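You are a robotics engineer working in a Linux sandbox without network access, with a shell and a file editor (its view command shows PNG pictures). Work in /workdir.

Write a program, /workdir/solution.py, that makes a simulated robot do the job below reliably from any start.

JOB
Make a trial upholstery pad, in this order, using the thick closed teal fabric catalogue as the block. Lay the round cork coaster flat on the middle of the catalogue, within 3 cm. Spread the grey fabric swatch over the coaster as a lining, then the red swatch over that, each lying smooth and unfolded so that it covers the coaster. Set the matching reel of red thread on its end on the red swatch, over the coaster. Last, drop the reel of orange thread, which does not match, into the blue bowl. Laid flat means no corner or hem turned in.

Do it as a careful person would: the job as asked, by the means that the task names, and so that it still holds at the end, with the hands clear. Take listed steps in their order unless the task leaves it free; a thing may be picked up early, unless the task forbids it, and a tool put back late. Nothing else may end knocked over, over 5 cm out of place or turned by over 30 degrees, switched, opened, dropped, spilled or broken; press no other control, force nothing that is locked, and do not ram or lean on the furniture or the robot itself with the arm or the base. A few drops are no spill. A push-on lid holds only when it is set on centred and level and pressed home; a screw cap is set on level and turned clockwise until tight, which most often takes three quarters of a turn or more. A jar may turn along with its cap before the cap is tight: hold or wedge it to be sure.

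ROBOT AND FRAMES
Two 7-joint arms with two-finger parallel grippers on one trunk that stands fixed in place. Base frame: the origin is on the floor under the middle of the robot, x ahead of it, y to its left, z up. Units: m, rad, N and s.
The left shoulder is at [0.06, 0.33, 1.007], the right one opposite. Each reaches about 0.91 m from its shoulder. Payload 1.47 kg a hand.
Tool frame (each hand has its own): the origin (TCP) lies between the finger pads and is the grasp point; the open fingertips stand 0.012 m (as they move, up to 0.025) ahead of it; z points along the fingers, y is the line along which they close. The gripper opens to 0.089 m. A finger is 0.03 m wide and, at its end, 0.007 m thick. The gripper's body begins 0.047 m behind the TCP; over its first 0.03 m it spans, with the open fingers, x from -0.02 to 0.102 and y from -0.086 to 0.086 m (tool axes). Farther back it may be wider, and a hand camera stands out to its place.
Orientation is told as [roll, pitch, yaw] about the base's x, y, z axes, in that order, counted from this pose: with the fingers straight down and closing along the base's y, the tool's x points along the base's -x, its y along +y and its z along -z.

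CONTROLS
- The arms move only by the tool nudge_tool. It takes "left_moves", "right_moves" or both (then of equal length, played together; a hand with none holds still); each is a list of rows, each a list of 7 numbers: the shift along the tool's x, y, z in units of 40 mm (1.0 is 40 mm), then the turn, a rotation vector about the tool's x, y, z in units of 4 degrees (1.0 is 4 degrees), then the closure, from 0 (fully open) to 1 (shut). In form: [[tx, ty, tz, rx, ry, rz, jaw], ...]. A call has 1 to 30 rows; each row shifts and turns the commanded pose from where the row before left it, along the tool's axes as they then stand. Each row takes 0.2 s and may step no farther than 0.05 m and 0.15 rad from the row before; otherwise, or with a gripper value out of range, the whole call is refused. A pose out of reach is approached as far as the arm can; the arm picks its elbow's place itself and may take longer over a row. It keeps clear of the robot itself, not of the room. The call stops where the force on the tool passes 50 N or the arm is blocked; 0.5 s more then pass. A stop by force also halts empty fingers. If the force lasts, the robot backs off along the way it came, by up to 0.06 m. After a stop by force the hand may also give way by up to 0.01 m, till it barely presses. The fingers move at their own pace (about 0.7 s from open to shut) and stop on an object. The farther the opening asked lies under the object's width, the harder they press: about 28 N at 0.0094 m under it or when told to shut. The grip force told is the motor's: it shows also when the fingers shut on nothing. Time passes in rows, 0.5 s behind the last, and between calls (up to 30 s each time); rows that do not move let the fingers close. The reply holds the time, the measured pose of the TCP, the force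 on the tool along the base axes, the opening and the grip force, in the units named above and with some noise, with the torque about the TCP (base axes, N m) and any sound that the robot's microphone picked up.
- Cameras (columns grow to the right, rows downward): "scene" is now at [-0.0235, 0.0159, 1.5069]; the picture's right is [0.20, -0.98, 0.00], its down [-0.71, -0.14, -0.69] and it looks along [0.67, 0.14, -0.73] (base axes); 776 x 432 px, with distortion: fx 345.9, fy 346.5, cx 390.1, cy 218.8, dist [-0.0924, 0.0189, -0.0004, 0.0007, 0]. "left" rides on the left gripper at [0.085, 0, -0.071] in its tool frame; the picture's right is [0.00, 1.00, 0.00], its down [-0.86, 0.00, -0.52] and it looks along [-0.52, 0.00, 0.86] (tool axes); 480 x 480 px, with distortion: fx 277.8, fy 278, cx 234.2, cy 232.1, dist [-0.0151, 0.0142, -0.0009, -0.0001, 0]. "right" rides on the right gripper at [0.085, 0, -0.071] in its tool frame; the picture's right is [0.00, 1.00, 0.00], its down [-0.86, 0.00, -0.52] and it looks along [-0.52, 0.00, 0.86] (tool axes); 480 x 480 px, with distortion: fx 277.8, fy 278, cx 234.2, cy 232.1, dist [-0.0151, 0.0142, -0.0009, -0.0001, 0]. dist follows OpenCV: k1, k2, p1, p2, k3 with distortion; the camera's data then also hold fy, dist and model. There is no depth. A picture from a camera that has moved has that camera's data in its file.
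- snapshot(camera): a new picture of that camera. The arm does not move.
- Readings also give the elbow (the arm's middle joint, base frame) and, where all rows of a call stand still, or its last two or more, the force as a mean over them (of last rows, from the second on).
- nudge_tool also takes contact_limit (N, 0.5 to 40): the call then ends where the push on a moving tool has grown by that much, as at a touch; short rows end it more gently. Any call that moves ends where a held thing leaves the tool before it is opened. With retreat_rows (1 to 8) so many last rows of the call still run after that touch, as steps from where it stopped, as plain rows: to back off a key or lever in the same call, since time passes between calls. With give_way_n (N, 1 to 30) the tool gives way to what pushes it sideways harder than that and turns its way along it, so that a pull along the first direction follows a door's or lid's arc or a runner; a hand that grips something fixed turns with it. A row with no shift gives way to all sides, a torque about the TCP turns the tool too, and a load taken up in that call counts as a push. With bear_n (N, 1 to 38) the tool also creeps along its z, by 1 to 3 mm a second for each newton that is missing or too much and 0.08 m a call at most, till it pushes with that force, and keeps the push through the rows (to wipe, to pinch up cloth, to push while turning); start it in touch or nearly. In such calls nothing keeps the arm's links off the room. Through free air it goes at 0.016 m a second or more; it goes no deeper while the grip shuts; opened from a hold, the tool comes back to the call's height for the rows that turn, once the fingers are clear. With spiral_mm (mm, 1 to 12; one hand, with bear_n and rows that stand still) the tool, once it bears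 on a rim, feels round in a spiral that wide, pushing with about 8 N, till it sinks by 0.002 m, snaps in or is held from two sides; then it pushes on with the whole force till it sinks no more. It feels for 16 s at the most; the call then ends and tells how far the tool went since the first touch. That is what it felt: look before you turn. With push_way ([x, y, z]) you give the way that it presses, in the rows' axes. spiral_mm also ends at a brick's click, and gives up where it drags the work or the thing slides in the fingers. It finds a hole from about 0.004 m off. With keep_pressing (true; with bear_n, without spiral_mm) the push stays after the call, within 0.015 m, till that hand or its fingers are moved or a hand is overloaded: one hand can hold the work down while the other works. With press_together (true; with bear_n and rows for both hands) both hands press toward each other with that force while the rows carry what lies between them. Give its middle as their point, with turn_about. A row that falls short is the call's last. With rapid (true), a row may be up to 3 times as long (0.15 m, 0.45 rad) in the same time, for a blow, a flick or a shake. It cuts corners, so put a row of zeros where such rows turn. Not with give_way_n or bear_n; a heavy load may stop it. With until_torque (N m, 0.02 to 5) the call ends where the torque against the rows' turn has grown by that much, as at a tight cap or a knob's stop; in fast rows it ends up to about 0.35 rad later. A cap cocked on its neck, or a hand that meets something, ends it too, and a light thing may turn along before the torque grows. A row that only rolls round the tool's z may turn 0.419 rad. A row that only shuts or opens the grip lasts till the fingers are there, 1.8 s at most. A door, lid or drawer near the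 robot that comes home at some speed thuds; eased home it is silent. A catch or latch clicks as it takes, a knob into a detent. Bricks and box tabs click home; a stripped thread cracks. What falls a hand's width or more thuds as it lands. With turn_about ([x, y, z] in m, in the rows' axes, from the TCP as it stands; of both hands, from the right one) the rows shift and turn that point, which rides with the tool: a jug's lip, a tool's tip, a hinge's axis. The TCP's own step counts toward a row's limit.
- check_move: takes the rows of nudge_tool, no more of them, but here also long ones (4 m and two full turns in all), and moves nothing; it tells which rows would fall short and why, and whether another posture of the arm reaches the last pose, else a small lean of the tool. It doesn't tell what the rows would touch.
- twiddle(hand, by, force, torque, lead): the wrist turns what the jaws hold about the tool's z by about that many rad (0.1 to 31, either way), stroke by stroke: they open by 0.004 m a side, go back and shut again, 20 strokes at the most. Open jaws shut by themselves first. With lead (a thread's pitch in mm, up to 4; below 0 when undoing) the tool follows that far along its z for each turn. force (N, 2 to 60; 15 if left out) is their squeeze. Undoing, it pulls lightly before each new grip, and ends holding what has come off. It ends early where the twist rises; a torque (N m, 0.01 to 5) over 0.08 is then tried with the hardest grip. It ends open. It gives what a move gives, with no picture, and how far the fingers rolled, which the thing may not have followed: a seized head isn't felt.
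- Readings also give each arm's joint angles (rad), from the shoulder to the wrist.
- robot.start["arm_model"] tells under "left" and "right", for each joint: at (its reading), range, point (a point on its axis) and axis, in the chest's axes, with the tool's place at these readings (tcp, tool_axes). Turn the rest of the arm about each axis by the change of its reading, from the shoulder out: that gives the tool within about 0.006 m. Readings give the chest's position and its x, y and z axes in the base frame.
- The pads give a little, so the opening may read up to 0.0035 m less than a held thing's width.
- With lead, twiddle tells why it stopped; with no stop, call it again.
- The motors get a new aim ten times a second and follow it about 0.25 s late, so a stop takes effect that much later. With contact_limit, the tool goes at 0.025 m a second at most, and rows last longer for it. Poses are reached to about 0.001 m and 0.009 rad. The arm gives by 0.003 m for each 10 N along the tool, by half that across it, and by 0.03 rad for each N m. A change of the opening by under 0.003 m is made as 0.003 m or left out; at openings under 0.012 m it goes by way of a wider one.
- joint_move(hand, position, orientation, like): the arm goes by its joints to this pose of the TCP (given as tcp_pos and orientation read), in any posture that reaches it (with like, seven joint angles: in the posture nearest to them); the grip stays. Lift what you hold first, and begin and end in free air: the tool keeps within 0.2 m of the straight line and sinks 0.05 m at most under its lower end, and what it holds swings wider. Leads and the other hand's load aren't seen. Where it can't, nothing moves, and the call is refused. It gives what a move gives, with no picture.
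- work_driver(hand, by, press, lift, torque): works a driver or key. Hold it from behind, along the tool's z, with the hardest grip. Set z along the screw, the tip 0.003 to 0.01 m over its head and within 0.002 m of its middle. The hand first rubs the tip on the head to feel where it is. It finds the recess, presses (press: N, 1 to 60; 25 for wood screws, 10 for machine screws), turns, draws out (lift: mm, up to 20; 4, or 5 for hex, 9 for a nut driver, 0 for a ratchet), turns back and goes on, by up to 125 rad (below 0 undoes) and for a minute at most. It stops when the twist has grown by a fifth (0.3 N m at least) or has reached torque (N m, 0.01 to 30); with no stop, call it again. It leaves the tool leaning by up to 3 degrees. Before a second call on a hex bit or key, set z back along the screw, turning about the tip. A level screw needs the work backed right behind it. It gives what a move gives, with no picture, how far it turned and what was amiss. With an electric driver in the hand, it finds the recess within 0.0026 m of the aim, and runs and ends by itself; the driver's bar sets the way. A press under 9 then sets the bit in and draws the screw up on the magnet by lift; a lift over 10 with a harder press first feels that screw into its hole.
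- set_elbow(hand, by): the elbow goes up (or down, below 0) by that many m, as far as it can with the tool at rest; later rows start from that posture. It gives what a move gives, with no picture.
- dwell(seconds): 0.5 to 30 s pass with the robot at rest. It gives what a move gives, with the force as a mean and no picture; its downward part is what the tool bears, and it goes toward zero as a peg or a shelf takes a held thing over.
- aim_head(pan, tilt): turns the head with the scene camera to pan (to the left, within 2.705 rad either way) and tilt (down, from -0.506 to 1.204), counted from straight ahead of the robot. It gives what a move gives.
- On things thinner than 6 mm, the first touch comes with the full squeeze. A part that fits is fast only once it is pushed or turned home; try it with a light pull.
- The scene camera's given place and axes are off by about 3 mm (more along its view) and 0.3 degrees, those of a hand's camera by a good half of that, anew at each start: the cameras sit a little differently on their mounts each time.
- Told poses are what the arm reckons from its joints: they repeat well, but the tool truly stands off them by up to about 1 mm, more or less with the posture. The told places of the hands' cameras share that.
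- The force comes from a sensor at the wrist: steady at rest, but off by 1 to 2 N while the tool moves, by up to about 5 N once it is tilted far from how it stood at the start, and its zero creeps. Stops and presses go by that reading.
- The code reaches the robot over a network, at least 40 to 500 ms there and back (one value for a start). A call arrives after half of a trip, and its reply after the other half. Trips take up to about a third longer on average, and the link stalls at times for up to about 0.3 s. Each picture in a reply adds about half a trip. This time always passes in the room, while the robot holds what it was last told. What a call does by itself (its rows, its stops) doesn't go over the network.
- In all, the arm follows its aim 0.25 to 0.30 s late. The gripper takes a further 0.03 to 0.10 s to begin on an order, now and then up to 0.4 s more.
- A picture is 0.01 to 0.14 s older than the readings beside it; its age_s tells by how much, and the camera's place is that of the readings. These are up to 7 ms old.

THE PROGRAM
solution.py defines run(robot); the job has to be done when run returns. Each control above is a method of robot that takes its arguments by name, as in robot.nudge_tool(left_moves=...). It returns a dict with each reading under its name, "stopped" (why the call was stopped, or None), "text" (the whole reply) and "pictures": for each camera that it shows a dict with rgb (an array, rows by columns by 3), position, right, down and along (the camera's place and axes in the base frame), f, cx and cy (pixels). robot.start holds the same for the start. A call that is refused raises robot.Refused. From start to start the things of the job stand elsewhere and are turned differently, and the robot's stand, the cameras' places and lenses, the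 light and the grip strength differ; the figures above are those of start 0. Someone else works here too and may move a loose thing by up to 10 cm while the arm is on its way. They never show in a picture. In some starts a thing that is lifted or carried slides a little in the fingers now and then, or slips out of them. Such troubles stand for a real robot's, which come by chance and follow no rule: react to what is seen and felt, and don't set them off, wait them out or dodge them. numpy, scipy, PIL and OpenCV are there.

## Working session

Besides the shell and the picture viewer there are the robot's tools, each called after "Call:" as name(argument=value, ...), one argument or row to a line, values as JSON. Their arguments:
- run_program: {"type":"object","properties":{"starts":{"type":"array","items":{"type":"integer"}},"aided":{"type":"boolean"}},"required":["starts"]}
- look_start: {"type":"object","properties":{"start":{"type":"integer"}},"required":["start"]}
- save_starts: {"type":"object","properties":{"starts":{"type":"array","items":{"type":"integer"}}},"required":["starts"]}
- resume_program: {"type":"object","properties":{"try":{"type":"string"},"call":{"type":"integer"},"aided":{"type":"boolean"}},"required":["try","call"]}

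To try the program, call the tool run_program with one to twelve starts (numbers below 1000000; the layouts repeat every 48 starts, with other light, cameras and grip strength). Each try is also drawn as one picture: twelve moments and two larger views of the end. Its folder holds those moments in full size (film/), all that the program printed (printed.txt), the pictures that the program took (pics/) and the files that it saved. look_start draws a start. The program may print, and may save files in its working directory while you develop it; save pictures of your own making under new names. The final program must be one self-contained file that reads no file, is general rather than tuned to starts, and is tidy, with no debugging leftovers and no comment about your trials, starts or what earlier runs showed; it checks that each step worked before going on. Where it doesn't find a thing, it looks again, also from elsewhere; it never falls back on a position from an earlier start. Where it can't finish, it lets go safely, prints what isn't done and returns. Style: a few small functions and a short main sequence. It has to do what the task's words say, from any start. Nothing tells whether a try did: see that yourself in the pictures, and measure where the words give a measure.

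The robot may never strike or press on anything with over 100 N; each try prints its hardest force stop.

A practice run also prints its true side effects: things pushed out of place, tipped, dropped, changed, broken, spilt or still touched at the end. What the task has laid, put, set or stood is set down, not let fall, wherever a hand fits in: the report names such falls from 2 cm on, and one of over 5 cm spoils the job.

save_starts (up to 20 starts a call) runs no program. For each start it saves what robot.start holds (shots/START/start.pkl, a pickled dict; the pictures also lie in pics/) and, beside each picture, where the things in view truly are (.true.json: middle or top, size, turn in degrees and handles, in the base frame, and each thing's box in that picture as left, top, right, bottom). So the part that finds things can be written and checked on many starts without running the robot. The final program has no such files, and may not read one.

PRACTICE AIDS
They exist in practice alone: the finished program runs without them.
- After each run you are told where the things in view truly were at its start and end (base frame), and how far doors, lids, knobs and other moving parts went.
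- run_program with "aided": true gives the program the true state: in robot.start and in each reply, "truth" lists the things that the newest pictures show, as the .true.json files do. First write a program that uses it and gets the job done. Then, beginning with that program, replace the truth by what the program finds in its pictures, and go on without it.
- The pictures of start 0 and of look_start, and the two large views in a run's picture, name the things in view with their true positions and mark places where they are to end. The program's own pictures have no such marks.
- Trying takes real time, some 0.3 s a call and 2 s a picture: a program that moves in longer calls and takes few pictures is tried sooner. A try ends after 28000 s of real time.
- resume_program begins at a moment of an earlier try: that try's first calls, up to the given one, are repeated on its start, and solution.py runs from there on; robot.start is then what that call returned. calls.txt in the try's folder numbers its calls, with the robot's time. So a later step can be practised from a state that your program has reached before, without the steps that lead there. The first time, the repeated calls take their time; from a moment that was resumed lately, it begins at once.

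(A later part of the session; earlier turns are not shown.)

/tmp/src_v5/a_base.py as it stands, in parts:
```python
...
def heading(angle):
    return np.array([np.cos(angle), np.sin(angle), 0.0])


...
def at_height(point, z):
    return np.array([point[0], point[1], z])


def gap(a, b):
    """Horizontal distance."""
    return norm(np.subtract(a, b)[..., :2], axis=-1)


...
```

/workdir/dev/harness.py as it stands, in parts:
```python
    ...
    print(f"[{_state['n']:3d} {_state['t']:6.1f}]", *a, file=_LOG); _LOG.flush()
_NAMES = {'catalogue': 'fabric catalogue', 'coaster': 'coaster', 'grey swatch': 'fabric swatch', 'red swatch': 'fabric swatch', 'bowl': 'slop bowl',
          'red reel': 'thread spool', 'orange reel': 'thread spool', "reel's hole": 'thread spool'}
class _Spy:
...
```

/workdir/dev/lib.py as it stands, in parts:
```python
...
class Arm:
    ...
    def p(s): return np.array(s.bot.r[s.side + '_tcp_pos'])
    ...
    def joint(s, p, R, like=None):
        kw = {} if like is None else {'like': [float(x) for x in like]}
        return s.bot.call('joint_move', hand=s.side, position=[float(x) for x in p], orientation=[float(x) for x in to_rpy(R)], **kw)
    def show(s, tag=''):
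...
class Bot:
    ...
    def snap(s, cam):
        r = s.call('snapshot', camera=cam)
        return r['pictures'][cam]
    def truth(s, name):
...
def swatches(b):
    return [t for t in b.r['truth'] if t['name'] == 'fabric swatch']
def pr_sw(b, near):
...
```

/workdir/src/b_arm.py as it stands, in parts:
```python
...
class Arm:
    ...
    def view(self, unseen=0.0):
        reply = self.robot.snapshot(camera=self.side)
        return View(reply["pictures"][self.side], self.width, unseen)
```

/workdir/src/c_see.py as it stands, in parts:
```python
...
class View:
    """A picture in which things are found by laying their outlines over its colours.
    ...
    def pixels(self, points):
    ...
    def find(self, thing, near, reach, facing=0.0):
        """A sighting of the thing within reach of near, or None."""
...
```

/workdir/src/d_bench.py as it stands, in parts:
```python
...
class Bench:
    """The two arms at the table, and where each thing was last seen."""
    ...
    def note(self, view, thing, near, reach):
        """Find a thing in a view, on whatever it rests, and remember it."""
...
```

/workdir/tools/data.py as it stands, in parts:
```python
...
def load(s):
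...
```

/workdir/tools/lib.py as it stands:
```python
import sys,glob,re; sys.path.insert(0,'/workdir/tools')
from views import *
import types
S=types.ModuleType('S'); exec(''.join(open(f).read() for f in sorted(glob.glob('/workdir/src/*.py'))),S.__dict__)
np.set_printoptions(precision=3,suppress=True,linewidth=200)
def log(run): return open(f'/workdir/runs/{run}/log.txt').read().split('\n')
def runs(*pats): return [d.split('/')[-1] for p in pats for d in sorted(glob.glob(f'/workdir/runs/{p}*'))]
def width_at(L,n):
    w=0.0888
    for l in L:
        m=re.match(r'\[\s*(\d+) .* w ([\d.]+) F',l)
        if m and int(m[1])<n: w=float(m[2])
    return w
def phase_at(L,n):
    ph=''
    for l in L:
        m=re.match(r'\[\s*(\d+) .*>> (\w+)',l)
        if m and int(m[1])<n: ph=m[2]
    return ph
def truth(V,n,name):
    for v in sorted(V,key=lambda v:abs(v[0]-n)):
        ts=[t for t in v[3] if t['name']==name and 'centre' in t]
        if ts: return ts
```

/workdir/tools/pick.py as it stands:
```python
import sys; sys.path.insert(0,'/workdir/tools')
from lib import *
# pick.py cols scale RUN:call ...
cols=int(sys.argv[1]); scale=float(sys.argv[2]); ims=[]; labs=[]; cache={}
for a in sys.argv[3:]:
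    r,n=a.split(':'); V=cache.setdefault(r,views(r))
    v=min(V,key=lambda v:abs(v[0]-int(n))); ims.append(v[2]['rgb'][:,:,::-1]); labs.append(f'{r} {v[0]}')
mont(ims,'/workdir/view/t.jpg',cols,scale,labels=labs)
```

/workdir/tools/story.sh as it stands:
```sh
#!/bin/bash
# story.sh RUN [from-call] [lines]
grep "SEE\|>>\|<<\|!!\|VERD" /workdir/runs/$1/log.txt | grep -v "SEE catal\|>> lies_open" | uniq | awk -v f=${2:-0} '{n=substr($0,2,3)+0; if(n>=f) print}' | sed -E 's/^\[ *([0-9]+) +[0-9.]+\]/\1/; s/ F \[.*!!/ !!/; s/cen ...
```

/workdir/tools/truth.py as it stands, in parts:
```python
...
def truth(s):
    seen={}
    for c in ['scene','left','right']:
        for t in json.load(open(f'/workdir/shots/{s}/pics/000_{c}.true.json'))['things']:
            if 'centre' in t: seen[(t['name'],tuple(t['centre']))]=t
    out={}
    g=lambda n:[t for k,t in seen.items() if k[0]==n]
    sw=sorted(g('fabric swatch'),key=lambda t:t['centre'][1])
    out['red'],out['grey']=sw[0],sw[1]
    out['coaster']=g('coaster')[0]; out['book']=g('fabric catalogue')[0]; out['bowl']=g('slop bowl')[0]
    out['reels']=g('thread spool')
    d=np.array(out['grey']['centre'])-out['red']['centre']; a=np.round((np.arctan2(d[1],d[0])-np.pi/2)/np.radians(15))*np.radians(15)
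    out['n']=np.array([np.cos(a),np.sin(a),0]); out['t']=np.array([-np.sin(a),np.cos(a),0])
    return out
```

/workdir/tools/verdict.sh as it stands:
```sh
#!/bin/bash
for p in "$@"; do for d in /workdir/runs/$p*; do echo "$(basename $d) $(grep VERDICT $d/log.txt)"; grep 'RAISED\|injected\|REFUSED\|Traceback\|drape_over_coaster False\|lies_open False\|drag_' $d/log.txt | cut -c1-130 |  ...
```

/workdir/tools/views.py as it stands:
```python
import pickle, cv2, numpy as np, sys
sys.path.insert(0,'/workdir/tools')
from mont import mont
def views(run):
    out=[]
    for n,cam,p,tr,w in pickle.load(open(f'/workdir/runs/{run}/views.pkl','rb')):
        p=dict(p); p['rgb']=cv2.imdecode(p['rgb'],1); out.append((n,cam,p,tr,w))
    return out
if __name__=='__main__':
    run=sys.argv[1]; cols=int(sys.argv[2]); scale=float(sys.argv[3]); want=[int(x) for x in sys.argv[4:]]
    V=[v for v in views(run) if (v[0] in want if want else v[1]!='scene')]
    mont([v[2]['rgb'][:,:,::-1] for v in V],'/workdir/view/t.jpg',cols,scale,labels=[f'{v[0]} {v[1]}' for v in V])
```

```bash
cd /workdir && tools/verdict.sh 043; tools/story.sh 043_start102 0 200 | grep -v "SEE coaster\|SEE table" | sed -n 8,75p
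```

```text
043_start102 [217  482.2] VERDICT GOOD coaster 4 | margin 11 open 1.0 top 0.786 | margin 11 open 1.0 top 0.791 | reel 2 tilt 0 | bowl 2 | setbacks 1 slips 1 drapes 4 pinches 2
      [130  285.9] << RAISED carry_reel Setback('stopped in row 13 (right hand): the held thing left the tool; the commanded pose is now
043_start111 [178  324.1] VERDICT GOOD coaster 2 | margin 11 open 1.0 top 0.788 | margin 7 open 1.0 top 0.791 | reel 5 tilt 0 | bowl 2 | setbacks 2 slips 0 drapes 4 pinches 2
      [126  227.7] << RAISED grasp Setback('the reel was missed')
      [126  227.7] << RAISED take_reel Setback('the reel was missed')
043_start112 [157  325.4] VERDICT GOOD coaster 2 | margin 5 open 1.0 top 0.789 | margin 7 open 1.0 top 0.793 | reel 1 tilt 0 | bowl 1 | setbacks 0 slips 0 drapes 4 pinches 2
043_start113 [149  267.8] VERDICT GOOD coaster 4 | margin 12 open 1.0 top 0.789 | margin 9 open 1.0 top 0.793 | reel 1 tilt 0 | bowl 1 | setbacks 0 slips 0 drapes 3 pinches 2
043_start114 [183  316.2] VERDICT GOOD coaster 3 | margin 9 open 1.0 top 0.789 | margin 10 open 1.0 top 0.791 | reel 1 tilt 0 | bowl 2 | setbacks 1 slips 0 drapes 3 pinches 2
      [ 22   39.0] << RAISED push_coaster Setback('the coaster has been moved')
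043_start115 [151  277.7] VERDICT GOOD coaster 1 | margin 12 open 1.0 top 0.788 | margin 9 open 1.0 top 0.79 | reel 1 tilt 0 | bowl 1 | setbacks 0 slips 0 drapes 4 pinches 2
043_start116 [179  348.2] VERDICT GOOD coaster 7 | margin 8 open 1.0 top 0.788 | margin 13 open 1.0 top 0.79 | reel 1 tilt 0 | bowl 1 | setbacks 1 slips 0 drapes 2 pinches 2
      [ 20   39.4] << RAISED push_coaster Setback('the coaster has been moved')
043_start117 [192  365.0] VERDICT GOOD coaster 3 | margin 11 open 1.0 top 0.789 | margin 1 open 1.0 top 0.792 | reel 4 tilt 1 | bowl 2 | setbacks 2 slips 0 drapes 5 pinches 2
      [139  266.7] << RAISED grasp Setback('the reel was missed')
      [139  266.7] << RAISED take_reel Setback('the reel was missed')
043_start118 [169  298.8] VERDICT GOOD coaster 6 | margin 7 open 1.0 top 0.786 | margin 7 open 1.0 top 0.794 | reel 6 tilt 0 | bowl 3 | setbacks 0 slips 0 drapes 6 pinches 2
043_start119 [155  269.4] VERDICT GOOD coaster 1 | margin 10 open 1.0 top 0.789 | margin 6 open 1.0 top 0.791 | reel 1 tilt 0 | bowl 3 | setbacks 0 slips 0 drapes 3 pinches 2
043_start120 [176  336.9] VERDICT GOOD coaster 2 | margin 9 open 1.0 top 0.789 | margin 9 open 1.0 top 0.791 | reel 2 tilt 0 | bowl 30 | setbacks 0 slips 0 drapes 2 pinches 2
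043_start121 [173  309.1] VERDICT GOOD coaster 7 | margin 12 open 1.0 top 0.788 | margin 9 open 1.0 top 0.79 | reel 4 tilt 0 | bowl 13 | setbacks 0 slips 0 drapes 3 pinches 2
27 >> scoop_coaster 
33 << scoop_coaster True
36 >> set_coaster_down 
47 >> persist grey swatch
51 SEE grey swatch 0.96 ok [0.796 0.091 0.75 ] 1 err [-0.  2.] [0.796, 0.089, 0.751] o1.0 t0.752
51 << lies_open True
51 >> reach_for_hem 
57 SEE grey swatch 0.55 ok [0.798 0.09  0.75 ] 2 err [0. 2.] [0.798, 0.088, 0.751] o1.0 t0.752
57 >> pinch_up 
59 >> drape_over_coaster 
61 >> drape 
64 SEE grey swatch 0.61 ok [0.545 0.243 0.778] 248 err [-3.  0.] [0.548, 0.243, 0.785] o0.95 t0.798
65 >> drape 
68 SEE grey swatch 0.59 ok [0.557 0.248 0.778] 250 err [-5. -1.] [0.562, 0.249, 0.785] o0.95 t0.798
68 << drape_over_coaster True
68 >> release_and_pat 
78 SEE grey swatch 0.78 ok [0.562 0.247 0.778] -24 err [0. 1.] [0.562, 0.246, 0.784] o1.0 t0.788
78 << lies_open True
78 >> persist red swatch
86 SEE red swatch 0.81 ok [ 0.796 -0.071  0.75 ] -3 err [-0. -0.] [0.796, -0.071, 0.751] o1.0 t0.752
86 << lies_open True
86 >> reach_for_hem 
92 SEE red swatch 0.52 ok [ 0.796 -0.072  0.75 ] -3 err [-1. -1.] [0.797, -0.071, 0.751] o1.0 t0.752
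92 >> pinch_up 
94 >> drape_over_coaster 
96 >> drape 
99 SEE red swatch 0.64 ok [0.559 0.235 0.778] 525 err [-2. -3.] [0.561, 0.238, 0.788] o0.96 t0.802
100 >> drape 
103 SEE red swatch 0.64 ok [0.564 0.242 0.778] 525 err [-1. -3.] [0.565, 0.245, 0.788] o0.95 t0.801
103 << drape_over_coaster True
103 >> release_and_pat 
117 SEE red swatch 0.77 ok [0.562 0.245 0.778] -12 err [ 0. -0.] [0.562, 0.245, 0.783] o1.0 t0.786
117 << lies_open True
117 >> persist red reel
123 SEE red reel 0.00 NO [0.58  0.249 0.786] 0 err [116. 407.] [0.464, -0.158, 0.771] tilt=0
123 >> take_reel 
125 SEE red reel 0.84 ok [ 0.704 -0.254  0.75 ] 0 err [-0. -1.] [0.704, -0.253, 0.771] tilt=0
125 >> grasp 
129 << grip lean 40 twist 0 w 0.0272 top [0. 0. 1.]
129 >> carry_reel 
130   nudge r [ 0.671 -0.14   0.84 ] w 0.0 !! stopped in row 13 (right hand): the held thing left the tool; the commanded pose is now t
130 << RAISED carry_reel Setback('stopped in row 13 (right hand): the held thing left the tool; the commanded pose is now the measured 
134 SEE red reel 0.00 NO [0.548 0.247 0.786] 0 err [ 84. 405.] [0.464, -0.158, 0.771] tilt=0
134 >> take_reel 
136 SEE red reel 0.12 NO [ 0.695 -0.154  0.75 ] 0 err [-18.   7.] [0.713, -0.161, 0.764] tilt=90
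136 SEE red reel 0.72 ok [ 0.715 -0.161  0.75 ] 13 err [2. 0.] [0.713, -0.161, 0.764] tilt=90
136 SEE red reel 0.11 NO [ 0.699 -0.167  0.75 ] 0 err [-14.  -6.] [0.713, -0.161, 0.764] tilt=90
136 >> take_toppled_reel 
136 >> upper_end 
139 >> grasp 
143 << grip lean 50 twist -1 w 0.0275 top [0. 0. 1.]
143 >> carry_reel 
145   nudge r [0.562 0.221 0.83 ] w 0.0275 !! right hand out of reach, approached as far as the arm can: row 5 (row 5: the arm is stret
150   nudge r [0.563 0.22  0.889] w 0.0695 !! right hand out of reach, approached as far as the arm can: row 5 (row 5: the arm is stret
156 SEE red reel 0.25 NO [0.547 0.221 0.786] 0 err [-16.   4.] [0.563, 0.217, 0.8] tilt=90
156 >> take_reel 
158 SEE red reel 0.12 NO [0.548 0.222 0.786] 0 err [-15.   5.] [0.563, 0.217, 0.8] tilt=90
158 SEE red reel 0.75 ok [0.562 0.22  0.786] -32 err [-1.  3.] [0.563, 0.217, 0.8] tilt=90
158 SEE red reel 0.12 NO [0.548 0.222 0.786] 0 err [-15.   5.] [0.563, 0.217, 0.8] tilt=90
158 >> take_toppled_reel 
158 >> upper_end 
161 >> grasp 
165 << grip lean 0 twist 70 w 0.0428 top [0. 0. 1.]
165 >> carry_reel 
173 SEE red reel 0.21 NO [0.555 0.225 0.786] 0 err [ -1. -20.] [0.556, 0.245, 0.8] tilt=90
173 >> take_reel 
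175 SEE red reel 0.18 NO [0.553 0.226 0.786] 0 err [ -3. -19.] [0.556, 0.245, 0.8] tilt=90
175 SEE red reel 0.78 ok [0.555 0.248 0.786] 81 err [-1.  3.] [0.556, 0.245, 0.8] tilt=90
```

```bash
cd /workdir && tools/story.sh 043_start117 80 40
```

```text
88 SEE red swatch 0.76 ok [ 0.797 -0.07   0.75 ] -3 err [1. 1.] [0.796, -0.071, 0.751] o1.0 t0.752
88 << lies_open True
88 >> reach_for_hem 
96 SEE red swatch 0.51 ok [ 0.798 -0.072  0.75 ] -1 err [ 1. -1.] [0.797, -0.071, 0.751] o1.0 t0.752
96 >> pinch_up 
98 >> drape_over_coaster 
100 >> drape 
103 SEE red swatch 0.53 ok [ 0.536 -0.036  0.778] 527 err [ 2. -7.] [0.534, -0.029, 0.792] o0.82 t0.824
104 >> drape 
107 SEE red swatch 0.51 ok [ 0.531 -0.022  0.778] 507 err [-4. -3.] [0.535, -0.019, 0.783] o0.99 t0.79
108 >> drape 
111 SEE red swatch 0.55 ok [ 0.545 -0.016  0.778] 522 err [10.  3.] [0.535, -0.019, 0.783] o0.99 t0.79
111 << drape_over_coaster True
111 >> release_and_pat 
126 SEE red swatch 0.74 ok [ 0.546 -0.008  0.778] -9 err [-2. -1.] [0.548, -0.007, 0.787] o0.99 t0.792
126 << lies_open True
126 >> persist red reel
133 SEE red reel 0.26 NO [ 0.532 -0.044  0.786] 0 err [ 52. 186.] [0.48, -0.23, 0.771] tilt=0
133 >> take_reel 
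135 SEE red reel 0.84 ok [ 0.48  -0.231  0.75 ] 0 err [ 0. -1.] [0.48, -0.23, 0.771] tilt=0
135 >> grasp 
139 << RAISED grasp Setback('the reel was missed')
139 << RAISED take_reel Setback('the reel was missed')
143 SEE red reel 0.24 NO [ 0.532 -0.043  0.786] 0 err [-164.  163.] [0.696, -0.206, 0.771] tilt=0
143 >> take_reel 
145 SEE red reel 0.00 NO [ 0.447 -0.248  0.75 ] 0 err [-66.  63.] [0.513, -0.311, 0.771] tilt=0
145 SEE red reel 0.06 NO [ 0.518 -0.314  0.75 ] -86 err [ 5. -3.] [0.513, -0.311, 0.771] tilt=0
149 SEE red reel 0.48 ok [ 0.514 -0.308  0.75 ] -6 err [1. 3.] [0.513, -0.311, 0.771] tilt=0
153 SEE red reel 0.26 NO [ 0.532 -0.044  0.786] 0 err [-164.  162.] [0.696, -0.206, 0.771] tilt=0
153 >> take_reel 
155 SEE red reel 0.87 ok [ 0.514 -0.31   0.75 ] 0 err [1. 1.] [0.513, -0.311, 0.771] tilt=0
155 >> grasp 
159 << grip lean 40 twist -15 w 0.0271 top [0. 0. 1.]
159 >> carry_reel 
165   nudge r [ 0.534 -0.015  0.903] w 0.0696 !! right hand out of reach, approached as far as the arm can: row 5 (row 5: joint 3 at it
169 SEE red reel 0.79 ok [ 0.534 -0.014  0.786] 0 err [1. 0.] [0.533, -0.014, 0.808] tilt=1
169 >> persist orange reel
171 SEE bowl 0.94 ok [ 0.617 -0.333  0.75 ] -6 err [1. 0.] [0.616, -0.333, 0.793] tilt=0
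171 >> take_reel 
173 SEE orange reel 0.92 ok [ 0.697 -0.208  0.75 ] 0 err [ 1. -2.] [0.696, -0.206, 0.771] tilt=0
```

```bash
cd /workdir && ls runs/043_start117 runs/043_start117/film | head -40; python3 - <<'P'
import sys; sys.path.insert(0,'/workdir/tools')
from lib import *
print([(v[0],v[1]) for v in views('043_start117')])
P
```

```text
runs/043_start117:
calls.txt
film
film.png
log.txt
pics
printed.txt
solution.py
views.pkl

runs/043_start117/film:
00_0s.png
01_22s.png
02_40s.png
03_63s.png
04_84s.png
05_116s.png
06_141s.png
07_178s.png
08_215s.png
09_268s.png
10_317s.png
11_365s.png
[(4, 'scene'), (8, 'left'), (10, 'left'), (12, 'left'), (14, 'left'), (16, 'left'), (20, 'left'), (25, 'left'), (27, 'left'), (36, 'left'), (46, 'left'), (48, 'left'), (50, 'left'), (52, 'left'), (58, 'left'), (62, 'left'), (65, 'left'), (69, 'left'), (77, 'left'), (79, 'left'), (86, 'right'), (88, 'right'), (96, 'right'), (100, 'right'), (103, 'right'), (107, 'right'), (111, 'right'), (124, 'left'), (126, 'left'), (133, 'right'), (135, 'right'), (143, 'right'), (145, 'right'), (149, 'scene'), (153, 'right'), (155, 'right'), (161, 'right'), (169, 'right'), (171, 'right'), (173, 'right'), (180, 'right'), (188, 'right'), (192, 'scene')]
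```

```bash
cd /workdir && python3 tools/pick.py 3 0.9 043_start117:103 043_start117:107 043_start117:111 043_start117:126 043_start117:133 043_start117:169; grep -A32 "^\[ 88" runs/043_start117/log.txt | grep -v SEE | cut -c1-170 | head -30
```

```text
[ 88  165.7] >> lies_open 
[ 88  165.7] << lies_open True
[ 88  165.7] >> reach_for_hem 
[ 89  168.3]   nudge r [ 0.793 -0.11   0.824] w 0.0271 F [-0.3  0.  -0.5] q [ 0.6  0.9 -0.4  1.4  0.1  0.3  0.4] el 1.15 {'T': array([-0.01, -0.08,  0.01])} 
[ 90  172.2]   nudge r [ 0.793 -0.11   0.781] w 0.0271 F [ 0.2 -0.1  0.9] q [ 0.6  1.  -0.4  1.4  0.1  0.2  0.5] el 1.12 {'contact_limit': 2.0, 'T': array([0.  , 0.03, 0.
[ 91  174.1]   nudge r [ 0.794 -0.11   0.781] w 0.0277 F [-1.2 -0.3  7.8] q [ 0.6  1.  -0.4  1.4  0.1  0.2  0.5] el 1.12 {'bear_n': 8.0, 'T': array([-0.16, -0.04, -0.01])
[ 92  175.0]   nudge r [ 0.794 -0.11   0.78 ] w 0.0271 F [-0.2 -0.5  7.9] q [ 0.6  1.  -0.4  1.4  0.1  0.2  0.5] el 1.12 {'T': array([-0.04,  0.  ,  0.  ])} 
[ 93  176.9]   nudge r [ 0.794 -0.11   0.78 ] w 0.0277 F [-0.5 -0.9  9. ] q [ 0.6  1.  -0.4  1.4  0.1  0.2  0.5] el 1.12 {'bear_n': 8.0, 'T': array([-0.07,  0.06, -0.01])
[ 94  177.8]   nudge r [ 0.795 -0.109  0.78 ] w 0.0277 F [-0.8 -0.7  8.6] q [ 0.6  1.  -0.4  1.4  0.1  0.2  0.5] el 1.12 {'T': array([-0.04,  0.01, -0.01])} 
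[ 95  179.7]   nudge r [ 0.795 -0.109  0.78 ] w 0.0277 F [-0.3 -0.8  7.7] q [ 0.6  1.  -0.4  1.4  0.1  0.2  0.5] el 1.12 {'bear_n': 8.0, 'T': array([ 0.  , -0.01,  0.01])
[ 96  179.7] >> pinch_up 
[ 97  187.5]   nudge r [ 0.795 -0.11   0.78 ] w 0.0026 F [-0.6 -1.1  7.9] q [ 0.6  1.  -0.4  1.4  0.1  0.2  0.5] el 1.12 {'bear_n': 8.0, 'T': array([-0.13,  0.  , -0.04])
[ 98  189.9]   nudge r [ 0.793 -0.06   0.92 ] w 0.0023 F [-0.1  0.6 -0.5] q [ 0.7  0.8 -0.4  1.2  0.   0.6  0.5] el 1.16  
[ 98  189.9] >> drape_over_coaster 
[ 99  194.0]   nudge r [0.475 0.012 0.963] w 0.0023 F [ 0.4  0.1 -0.5] q [ 0.3 -0.   0.3  2.3  0.7  0.4 -1. ] el 1.3  
[100  194.0] >> drape 
[101  195.3]   nudge r [0.475 0.012 0.963] w 0.0023 F [ 0.2  0.2 -0.2] q [ 0.3 -0.   0.3  2.3  0.7  0.4 -1. ] el 1.3  
[102  200.2]   nudge r [ 0.566 -0.035  0.818] w 0.0023 F [0.3 0.4 0. ] q [ 0.2  0.4  0.4  2.1  1.   0.2 -1.6] el 1.25  
[104  204.8]   nudge r [0.475 0.011 0.963] w 0.0023 F [ 0.5  0.2 -0.3] q [ 0.3 -0.   0.3  2.3  0.7  0.4 -1.1] el 1.3  
[104  204.8] >> drape 
[105  205.7]   nudge r [0.479 0.03  0.963] w 0.0023 F [ 0.3  0.3 -0.4] q [ 0.3  0.   0.4  2.3  0.7  0.4 -1. ] el 1.3  
[106  210.5]   nudge r [ 0.569 -0.016  0.819] w 0.0023 F [0.1 0.2 0. ] q [ 0.2  0.5  0.4  2.1  1.   0.2 -1.6] el 1.25  
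[108  215.0]   nudge r [0.479 0.029 0.963] w 0.0023 F [ 0.4  0.5 -0.2] q [ 0.4 -0.   0.3  2.3  0.7  0.4 -1. ] el 1.3  
[108  215.0] >> drape 
[109  215.9]   nudge r [0.488 0.033 0.963] w 0.0023 F [ 0.1  0.4 -0.1] q [ 0.4  0.   0.3  2.2  0.7  0.4 -1. ] el 1.3  
[110  220.8]   nudge r [ 0.579 -0.013  0.819] w 0.0023 F [ 0.   0.3 -0.2] q [ 0.2  0.5  0.4  2.   0.9  0.2 -1.5] el 1.24  
[111  220.8] << drape_over_coaster True
[111  220.8] >> release_and_pat 
[112  223.4]   nudge r [ 0.579 -0.013  0.819] w 0.0403 F [ 0.1  0.4 -0.3] q [ 0.2  0.5  0.4  2.   0.9  0.2 -1.5] el 1.24  
[113  224.8]   nudge r [ 0.578 -0.013  0.848] w 0.0403 F [ 0.3  0.4 -0.4] q [ 0.2  0.4  0.3  2.1  0.9  0.3 -1.4] el 1.26  
```

View /workdir/view/t.jpg

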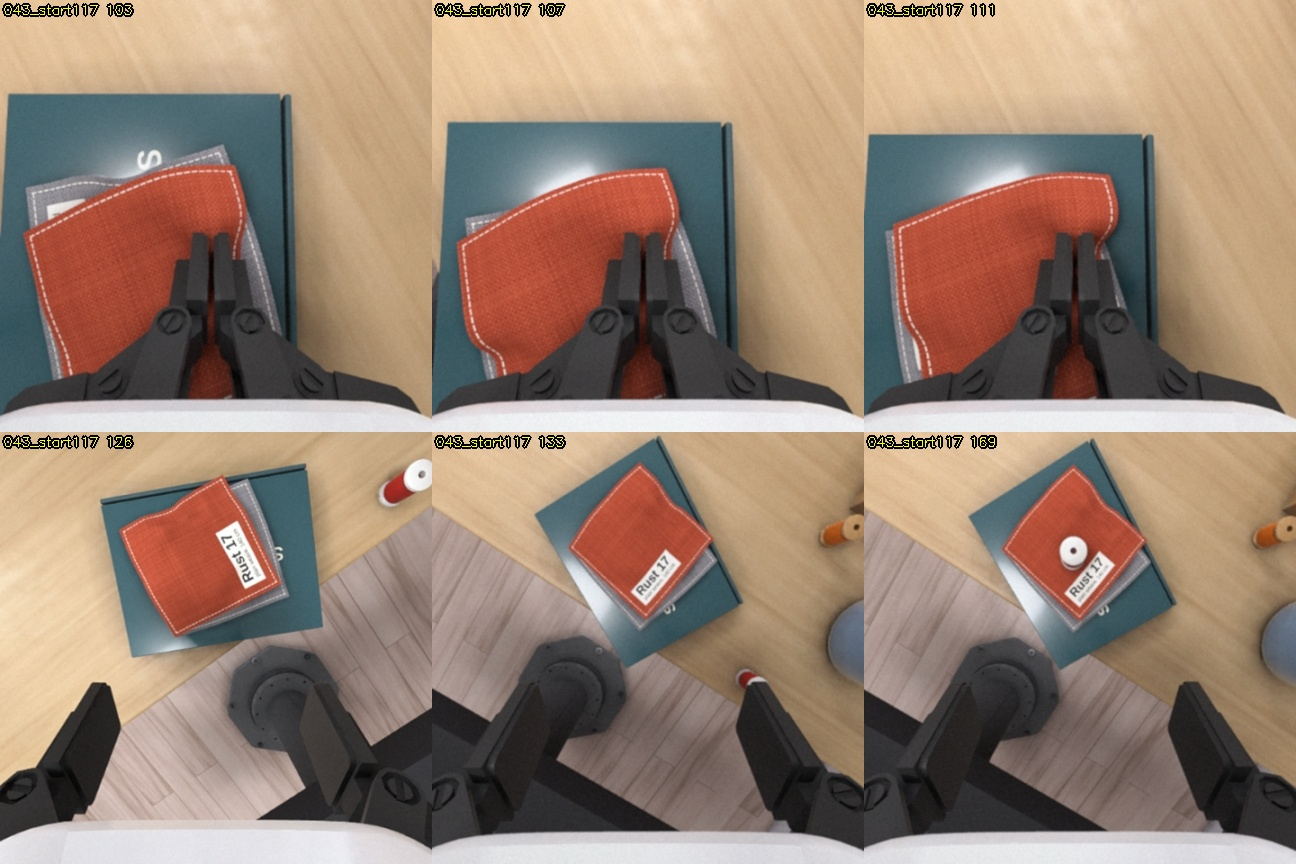

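Call:
save_starts(
  starts=[2000,2001,2002,2003,2004,2005,2006,2007,2008,2009,2010,2011,2012,2013,2014,2015,2016,2017,2018,2019],
)

```text
shots/2000: start.pkl, pics/000_scene.true.json, pics/000_right.true.json, pics/000_left.true.json
shots/2001: start.pkl, pics/000_scene.true.json, pics/000_right.true.json, pics/000_left.true.json
shots/2002: start.pkl, pics/000_scene.true.json, pics/000_right.true.json, pics/000_left.true.json
shots/2003: start.pkl, pics/000_scene.true.json, pics/000_right.true.json, pics/000_left.true.json
shots/2004: start.pkl, pics/000_scene.true.json, pics/000_right.true.json, pics/000_left.true.json
shots/2005: start.pkl, pics/000_scene.true.json, pics/000_right.true.json, pics/000_left.true.json
shots/2006: start.pkl, pics/000_scene.true.json, pics/000_right.true.json, pics/000_left.true.json
shots/2007: start.pkl, pics/000_scene.true.json, pics/000_right.true.json, pics/000_left.true.json
shots/2008: start.pkl, pics/000_scene.true.json, pics/000_right.true.json, pics/000_left.true.json
shots/2009: start.pkl, pics/000_scene.true.json, pics/000_right.true.json, pics/000_left.true.json
shots/2010: start.pkl, pics/000_scene.true.json, pics/000_right.true.json, pics/000_left.true.json
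shots/2011: start.pkl, pics/000_scene.true.json, pics/000_right.true.json, pics/000_left.true.json
shots/2012: start.pkl, pics/000_scene.true.json, pics/000_right.true.json, pics/000_left.true.json
shots/2013: start.pkl, pics/000_scene.true.json, pics/000_right.true.json, pics/000_left.true.json
shots/2014: start.pkl, pics/000_scene.true.json, pics/000_right.true.json, pics/000_left.true.json
shots/2015: start.pkl, pics/000_scene.true.json, pics/000_right.true.json, pics/000_left.true.json
shots/2016: start.pkl, pics/000_scene.true.json, pics/000_right.true.json, pics/000_left.true.json
shots/2017: start.pkl, pics/000_scene.true.json, pics/000_right.true.json, pics/000_left.true.json
shots/2018: start.pkl, pics/000_scene.true.json, pics/000_right.true.json, pics/000_left.true.json
shots/2019: start.pkl, pics/000_scene.true.json, pics/000_right.true.json, pics/000_left.true.json
```

Call:
save_starts(
  starts=[2020,2021,2022,2023,2024,2025,2026,2027,2028,2029,2030,2031,2032,2033,2034,2035,2036,2037,2038,2039],
)

```text
shots/2020: start.pkl, pics/000_scene.true.json, pics/000_right.true.json, pics/000_left.true.json
shots/2021: start.pkl, pics/000_scene.true.json, pics/000_right.true.json, pics/000_left.true.json
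shots/2022: start.pkl, pics/000_scene.true.json, pics/000_right.true.json, pics/000_left.true.json
shots/2023: start.pkl, pics/000_scene.true.json, pics/000_right.true.json, pics/000_left.true.json
shots/2024: start.pkl, pics/000_scene.true.json, pics/000_right.true.json, pics/000_left.true.json
shots/2025: start.pkl, pics/000_scene.true.json, pics/000_right.true.json, pics/000_left.true.json
shots/2026: start.pkl, pics/000_scene.true.json, pics/000_right.true.json, pics/000_left.true.json
shots/2027: start.pkl, pics/000_scene.true.json, pics/000_right.true.json, pics/000_left.true.json
shots/2028: start.pkl, pics/000_scene.true.json, pics/000_right.true.json, pics/000_left.true.json
shots/2029: start.pkl, pics/000_scene.true.json, pics/000_right.true.json, pics/000_left.true.json
shots/2030: start.pkl, pics/000_scene.true.json, pics/000_right.true.json, pics/000_left.true.json
shots/2031: start.pkl, pics/000_scene.true.json, pics/000_right.true.json, pics/000_left.true.json
shots/2032: start.pkl, pics/000_scene.true.json, pics/000_right.true.json, pics/000_left.true.json
shots/2033: start.pkl, pics/000_scene.true.json, pics/000_right.true.json, pics/000_left.true.json
shots/2034: start.pkl, pics/000_scene.true.json, pics/000_right.true.json, pics/000_left.true.json
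shots/2035: start.pkl, pics/000_scene.true.json, pics/000_right.true.json, pics/000_left.true.json
shots/2036: start.pkl, pics/000_scene.true.json, pics/000_right.true.json, pics/000_left.true.json
shots/2037: start.pkl, pics/000_scene.true.json, pics/000_right.true.json, pics/000_left.true.json
shots/2038: start.pkl, pics/000_scene.true.json, pics/000_right.true.json, pics/000_left.true.json
shots/2039: start.pkl, pics/000_scene.true.json, pics/000_right.true.json, pics/000_left.true.json
```

Call:
save_starts(
  starts=[2040,2041,2042,2043,2044,2045,2046,2047,2048,2049,2050,2051,2052,2053,2054,2055,2056,2057,2058,2059],
)

```text
shots/2040: start.pkl, pics/000_scene.true.json, pics/000_right.true.json, pics/000_left.true.json
shots/2041: start.pkl, pics/000_scene.true.json, pics/000_right.true.json, pics/000_left.true.json
shots/2042: start.pkl, pics/000_scene.true.json, pics/000_right.true.json, pics/000_left.true.json
shots/2043: start.pkl, pics/000_scene.true.json, pics/000_right.true.json, pics/000_left.true.json
shots/2044: start.pkl, pics/000_scene.true.json, pics/000_right.true.json, pics/000_left.true.json
shots/2045: start.pkl, pics/000_scene.true.json, pics/000_right.true.json, pics/000_left.true.json
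shots/2046: start.pkl, pics/000_scene.true.json, pics/000_right.true.json, pics/000_left.true.json
shots/2047: start.pkl, pics/000_scene.true.json, pics/000_right.true.json, pics/000_left.true.json
shots/2048: start.pkl, pics/000_scene.true.json, pics/000_right.true.json, pics/000_left.true.json
shots/2049: start.pkl, pics/000_scene.true.json, pics/000_right.true.json, pics/000_left.true.json
shots/2050: start.pkl, pics/000_scene.true.json, pics/000_right.true.json, pics/000_left.true.json
shots/2051: start.pkl, pics/000_scene.true.json, pics/000_right.true.json, pics/000_left.true.json
shots/2052: start.pkl, pics/000_scene.true.json, pics/000_right.true.json, pics/000_left.true.json
shots/2053: start.pkl, pics/000_scene.true.json, pics/000_right.true.json, pics/000_left.true.json
shots/2054: start.pkl, pics/000_scene.true.json, pics/000_right.true.json, pics/000_left.true.json
shots/2055: start.pkl, pics/000_scene.true.json, pics/000_right.true.json, pics/000_left.true.json
shots/2056: start.pkl, pics/000_scene.true.json, pics/000_right.true.json, pics/000_left.true.json
shots/2057: start.pkl, pics/000_scene.true.json, pics/000_right.true.json, pics/000_left.true.json
shots/2058: start.pkl, pics/000_scene.true.json, pics/000_right.true.json, pics/000_left.true.json
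shots/2059: start.pkl, pics/000_scene.true.json, pics/000_right.true.json, pics/000_left.true.json
```

Call:
save_starts(
  starts=[2060,2061,2062,2063,2064,2065,2066,2067,2068,2069,2070,2071,2072,2073,2074,2075,2076,2077,2078,2079],
)

```text
shots/2060: start.pkl, pics/000_scene.true.json, pics/000_right.true.json, pics/000_left.true.json
shots/2061: start.pkl, pics/000_scene.true.json, pics/000_right.true.json, pics/000_left.true.json
shots/2062: start.pkl, pics/000_scene.true.json, pics/000_right.true.json, pics/000_left.true.json
shots/2063: start.pkl, pics/000_scene.true.json, pics/000_right.true.json, pics/000_left.true.json
shots/2064: start.pkl, pics/000_scene.true.json, pics/000_right.true.json, pics/000_left.true.json
shots/2065: start.pkl, pics/000_scene.true.json, pics/000_right.true.json, pics/000_left.true.json
shots/2066: start.pkl, pics/000_scene.true.json, pics/000_right.true.json, pics/000_left.true.json
shots/2067: start.pkl, pics/000_scene.true.json, pics/000_right.true.json, pics/000_left.true.json
shots/2068: start.pkl, pics/000_scene.true.json, pics/000_right.true.json, pics/000_left.true.json
shots/2069: start.pkl, pics/000_scene.true.json, pics/000_right.true.json, pics/000_left.true.json
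shots/2070: start.pkl, pics/000_scene.true.json, pics/000_right.true.json, pics/000_left.true.json
shots/2071: start.pkl, pics/000_scene.true.json, pics/000_right.true.json, pics/000_left.true.json
shots/2072: start.pkl, pics/000_scene.true.json, pics/000_right.true.json, pics/000_left.true.json
shots/2073: start.pkl, pics/000_scene.true.json, pics/000_right.true.json, pics/000_left.true.json
shots/2074: start.pkl, pics/000_scene.true.json, pics/000_right.true.json, pics/000_left.true.json
shots/2075: start.pkl, pics/000_scene.true.json, pics/000_right.true.json, pics/000_left.true.json
shots/2076: start.pkl, pics/000_scene.true.json, pics/000_right.true.json, pics/000_left.true.json
shots/2077: start.pkl, pics/000_scene.true.json, pics/000_right.true.json, pics/000_left.true.json
shots/2078: start.pkl, pics/000_scene.true.json, pics/000_right.true.json, pics/000_left.true.json
shots/2079: start.pkl, pics/000_scene.true.json, pics/000_right.true.json, pics/000_left.true.json
```

```bash
cd /workdir; cat shots/2000/pics/000_scene.true.json | python3 -c "
import json,sys
for t in json.load(sys.stdin): print({k:v for k,v in t.items() if k!='own_corners'})"
```

```text
Traceback (most recent call last):
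  File "<string>", line 3, in <module>
    for t in json.load(sys.stdin): print({k:v for k,v in t.items() if k!='own_corners'})
                                                         ^^^^^^^
AttributeError: 'str' object has no attribute 'items'
```

```bash
cd /workdir && cat > /tmp/v1.py <<'P'
import sys,os; sys.path.insert(0,'/workdir/tools')
from lib import *
import cv2, pickle, json
from multiprocessing import Pool
cv2.setNumThreads(1)
def things(n,cam):
    tr=json.load(open(f'/workdir/shots/{n}/pics/000_{cam}.true.json'))
    return tr.get('things',tr) if isinstance(tr,dict) else tr
class R:  pass
def one(n):
    st=pickle.load(open(f'/workdir/shots/{n}/start.pkl','rb')); tr=things(n,'scene')
    get=lambda name:[np.array(t['centre']) for t in tr if t['name']==name and 'centre' in t]
    sw,sp=get('fabric swatch'),get('thread spool')
    if len(sw)<2 or len(sp)<2: return [(n,'partial',)]
    T={S.CATALOGUE:get('fabric catalogue')[0],S.COASTER:get('coaster')[0],S.GREY:sw[0],S.RED:sw[1],S.RED_REEL:sp[0],S.ORANGE_REEL:sp[1],S.BOWL:get('slop bowl')[0]} if 0 else None
    TT=[(S.CATALOGUE,get('fabric catalogue')[0]),(S.COASTER,get('coaster')[0]),(S.GREY,sw[0]),(S.RED,sw[1]),(S.RED_REEL,sp[0]),(S.ORANGE_REEL,sp[1]),(S.BOWL,get('slop bowl')[0])]
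    r=R(); r.start=st; out=[]
    for cam in 'scene','left','right':
        b=S.Bench(r); p=st['pictures'][cam]; view=S.View(p,None if cam=='scene' else st[cam+'_width'])
        H,W=view.light.shape
        near=S.at_height(0.6*S.heading(b.ahead),0.75) if cam=='scene' else S.at_height(np.array(p['position'])+0.4*np.array(p['along']),0.75)
        for th,c in TT:
            f=b.note(view,th,near,0.7 if cam=='scene' else 0.4)
            ring=c+np.array([0.75*th.size*S.heading(a) for a in np.arange(8)*np.pi/4]); px=view.pixels(ring[None])[0]
            inview=bool((px>0).all() and (px[:,0]<W-1).all() and (px[:,1]<H-1).all() and view.clear[px[:,1].astype(int),px[:,0].astype(int)].all())
            ts=view.find(th._replace(least_score=0),S.at_height(c,0.75),0.015,b.ahead).score if inview else np.nan
            out.append((n,cam,th.name,inview,ts,None if not f else (round(float(f.score),2),f.at.round(3),float(S.gap(f.at,c)))))
    return out
N=sorted(int(d) for d in os.listdir('/workdir/shots'))
with Pool(2) as p: A=sum(p.map(one,N),[])
pickle.dump(A,open('/tmp/v1.pkl','wb'))
P
time python3 /tmp/v1.py
cat > /tmp/v2.py <<'P'
import pickle,numpy as np
np.set_printoptions(precision=2,suppress=True,linewidth=200)
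A=pickle.load(open('/tmp/v1.pkl','rb')); print([a for a in A if len(a)<3]); A=[a for a in A if len(a)>2]
for scene in True,False:
  for name in dict.fromkeys(a[2] for a in A):
    B=[a for a in A if a[2]==name and (a[1]=='scene')==scene]; V=sorted((a for a in B if a[3]),key=lambda a:a[4])
    F=[a for a in B if a[5] and a[5][2]>0.035]
    print('scene' if scene else 'hand',name,'in view',len(V),'missed',sum(a[5] is None for a in V),'false',len(F),'low',[(a[0],a[1][0],round(float(a[4]),2)) for a in V[:6]],'p10/50',np.percentile([a[4] for a in V],[10,50]) if V else '')
    for a in F[:5]: print('      FALSE',a[0],a[1],a[3],round(float(a[4]),2),a[5])
P
python3 /tmp/v2.py
```

```text
Still running in the background as job /tmp/bash_jobs.1000/1c7c852aaa94 (pid 10499).
```

```bash
cat /tmp/bash_jobs.1000/1c7c852aaa94/stdout /tmp/bash_jobs.1000/1c7c852aaa94/stderr
```

```text
[(2027, 'partial')]
scene catalogue in view 147 missed 0 false 0 low [(2079, 's', 0.47), (2077, 's', 0.66), (1002, 's', 0.73), (2045, 's', 0.78), (2002, 's', 0.79), (1013, 's', 0.81)] p10/50 [0.85 0.9 ]
scene coaster in view 147 missed 3 false 1 low [(15, 's', 0.0), (2079, 's', 0.01), (2075, 's', 0.57), (2064, 's', 0.58), (1003, 's', 0.61), (2076, 's', 0.61)] p10/50 [0.66 0.76]
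      FALSE 2064 scene True 0.58 (0.6, array([ 0.77, -0.22,  0.75]), 0.6185738215406104)
scene grey swatch in view 147 missed 1 false 3 low [(2079, 's', 0.0), (2010, 's', 0.47), (40, 's', 0.53), (2077, 's', 0.53), (2067, 's', 0.58), (1011, 's', 0.63)] p10/50 [0.81 0.9 ]
      FALSE 40 scene True 0.53 (0.64, array([0.75, 0.23, 0.75]), 0.13456033702882025)
      FALSE 2010 scene True 0.47 (0.56, array([0.79, 0.16, 0.75]), 0.08919249785170774)
      FALSE 2067 scene True 0.58 (0.66, array([ 0.81, -0.18,  0.75]), 0.32003696455944286)
scene red swatch in view 147 missed 18 false 0 low [(8, 's', 0.13), (2016, 's', 0.28), (2068, 's', 0.3), (47, 's', 0.31), (2000, 's', 0.32), (2007, 's', 0.34)] p10/50 [0.43 0.69]
scene red reel in view 147 missed 15 false 0 low [(18, 's', 0.0), (34, 's', 0.0), (37, 's', 0.0), (1009, 's', 0.0), (1013, 's', -0.0), (2039, 's', 0.0)] p10/50 [0.17 0.43]
scene orange reel in view 147 missed 11 false 0 low [(2016, 's', 0.0), (2021, 's', 0.0), (2037, 's', 0.0), (2060, 's', 0.0), (44, 's', 0.01), (1002, 's', 0.07)] p10/50 [0.51 0.71]
scene bowl in view 147 missed 4 false 0 low [(2079, 's', 0.0), (2072, 's', 0.26), (15, 's', 0.34), (2010, 's', 0.45), (28, 's', 0.47), (2037, 's', 0.5)] p10/50 [0.77 0.84]
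hand catalogue in view 31 missed 0 false 0 low [(26, 'r', 0.55), (2061, 'r', 0.56), (46, 'r', 0.62), (3, 'l', 0.64), (1006, 'l', 0.68), (2041, 'l', 0.7)] p10/50 [0.64 0.89]
hand coaster in view 52 missed 1 false 0 low [(47, 'l', 0.66), (24, 'l', 0.7), (2069, 'r', 0.78), (4, 'l', 0.79), (2074, 'l', 0.79), (2014, 'l', 0.8)] p10/50 [0.8  0.86]
hand grey swatch in view 72 missed 0 false 15 low [(42, 'l', 0.78), (1008, 'l', 0.83), (2002, 'l', 0.84), (26, 'l', 0.84), (30, 'l', 0.84), (2028, 'l', 0.85)] p10/50 [0.85 0.88]
      FALSE 4 right False nan (0.59, array([0.52, 0.19, 0.78]), 0.2752084113903497)
      FALSE 27 left False nan (0.65, array([0.71, 0.68, 0.75]), 0.5964746755730708)
      FALSE 36 right False nan (0.52, array([0.48, 0.16, 0.78]), 0.2668679727880437)
      FALSE 2004 right False nan (0.53, array([0.48, 0.19, 0.78]), 0.2739662022951006)
      FALSE 2005 left False nan (0.64, array([0.7 , 0.69, 0.75]), 0.607489892590815)
hand red swatch in view 111 missed 0 false 0 low [(1008, 'r', 0.59), (45, 'r', 0.6), (2058, 'r', 0.64), (2006, 'r', 0.66), (0, 'r', 0.66), (2067, 'r', 0.66)] p10/50 [0.67 0.73]
hand red reel in view 170 missed 36 false 0 low [(2031, 'l', 0.0), (14, 'r', 0.0), (1007, 'r', 0.01), (2015, 'r', 0.02), (2063, 'r', 0.02), (2078, 'r', 0.03)] p10/50 [0.17 0.44]
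hand orange reel in view 157 missed 28 false 1 low [(2046, 'r', 0.0), (2038, 'r', 0.02), (30, 'r', 0.04), (2022, 'r', 0.1), (2061, 'r', 0.17), (1, 'r', 0.18)] p10/50 [0.3 0.7]
      FALSE 15 left False nan (0.56, array([0.85, 0.64, 0.75]), 0.47222182171094135)
hand bowl in view 8 missed 0 false 0 low [(2055, 'r', 0.7), (15, 'r', 0.81), (2079, 'r', 0.82), (2015, 'r', 0.86), (1007, 'r', 0.87), (2073, 'r', 0.87)] p10/50 [0.78 0.86]

real	9m47.142s
user	17m22.726s
sys	0m40.006s
```

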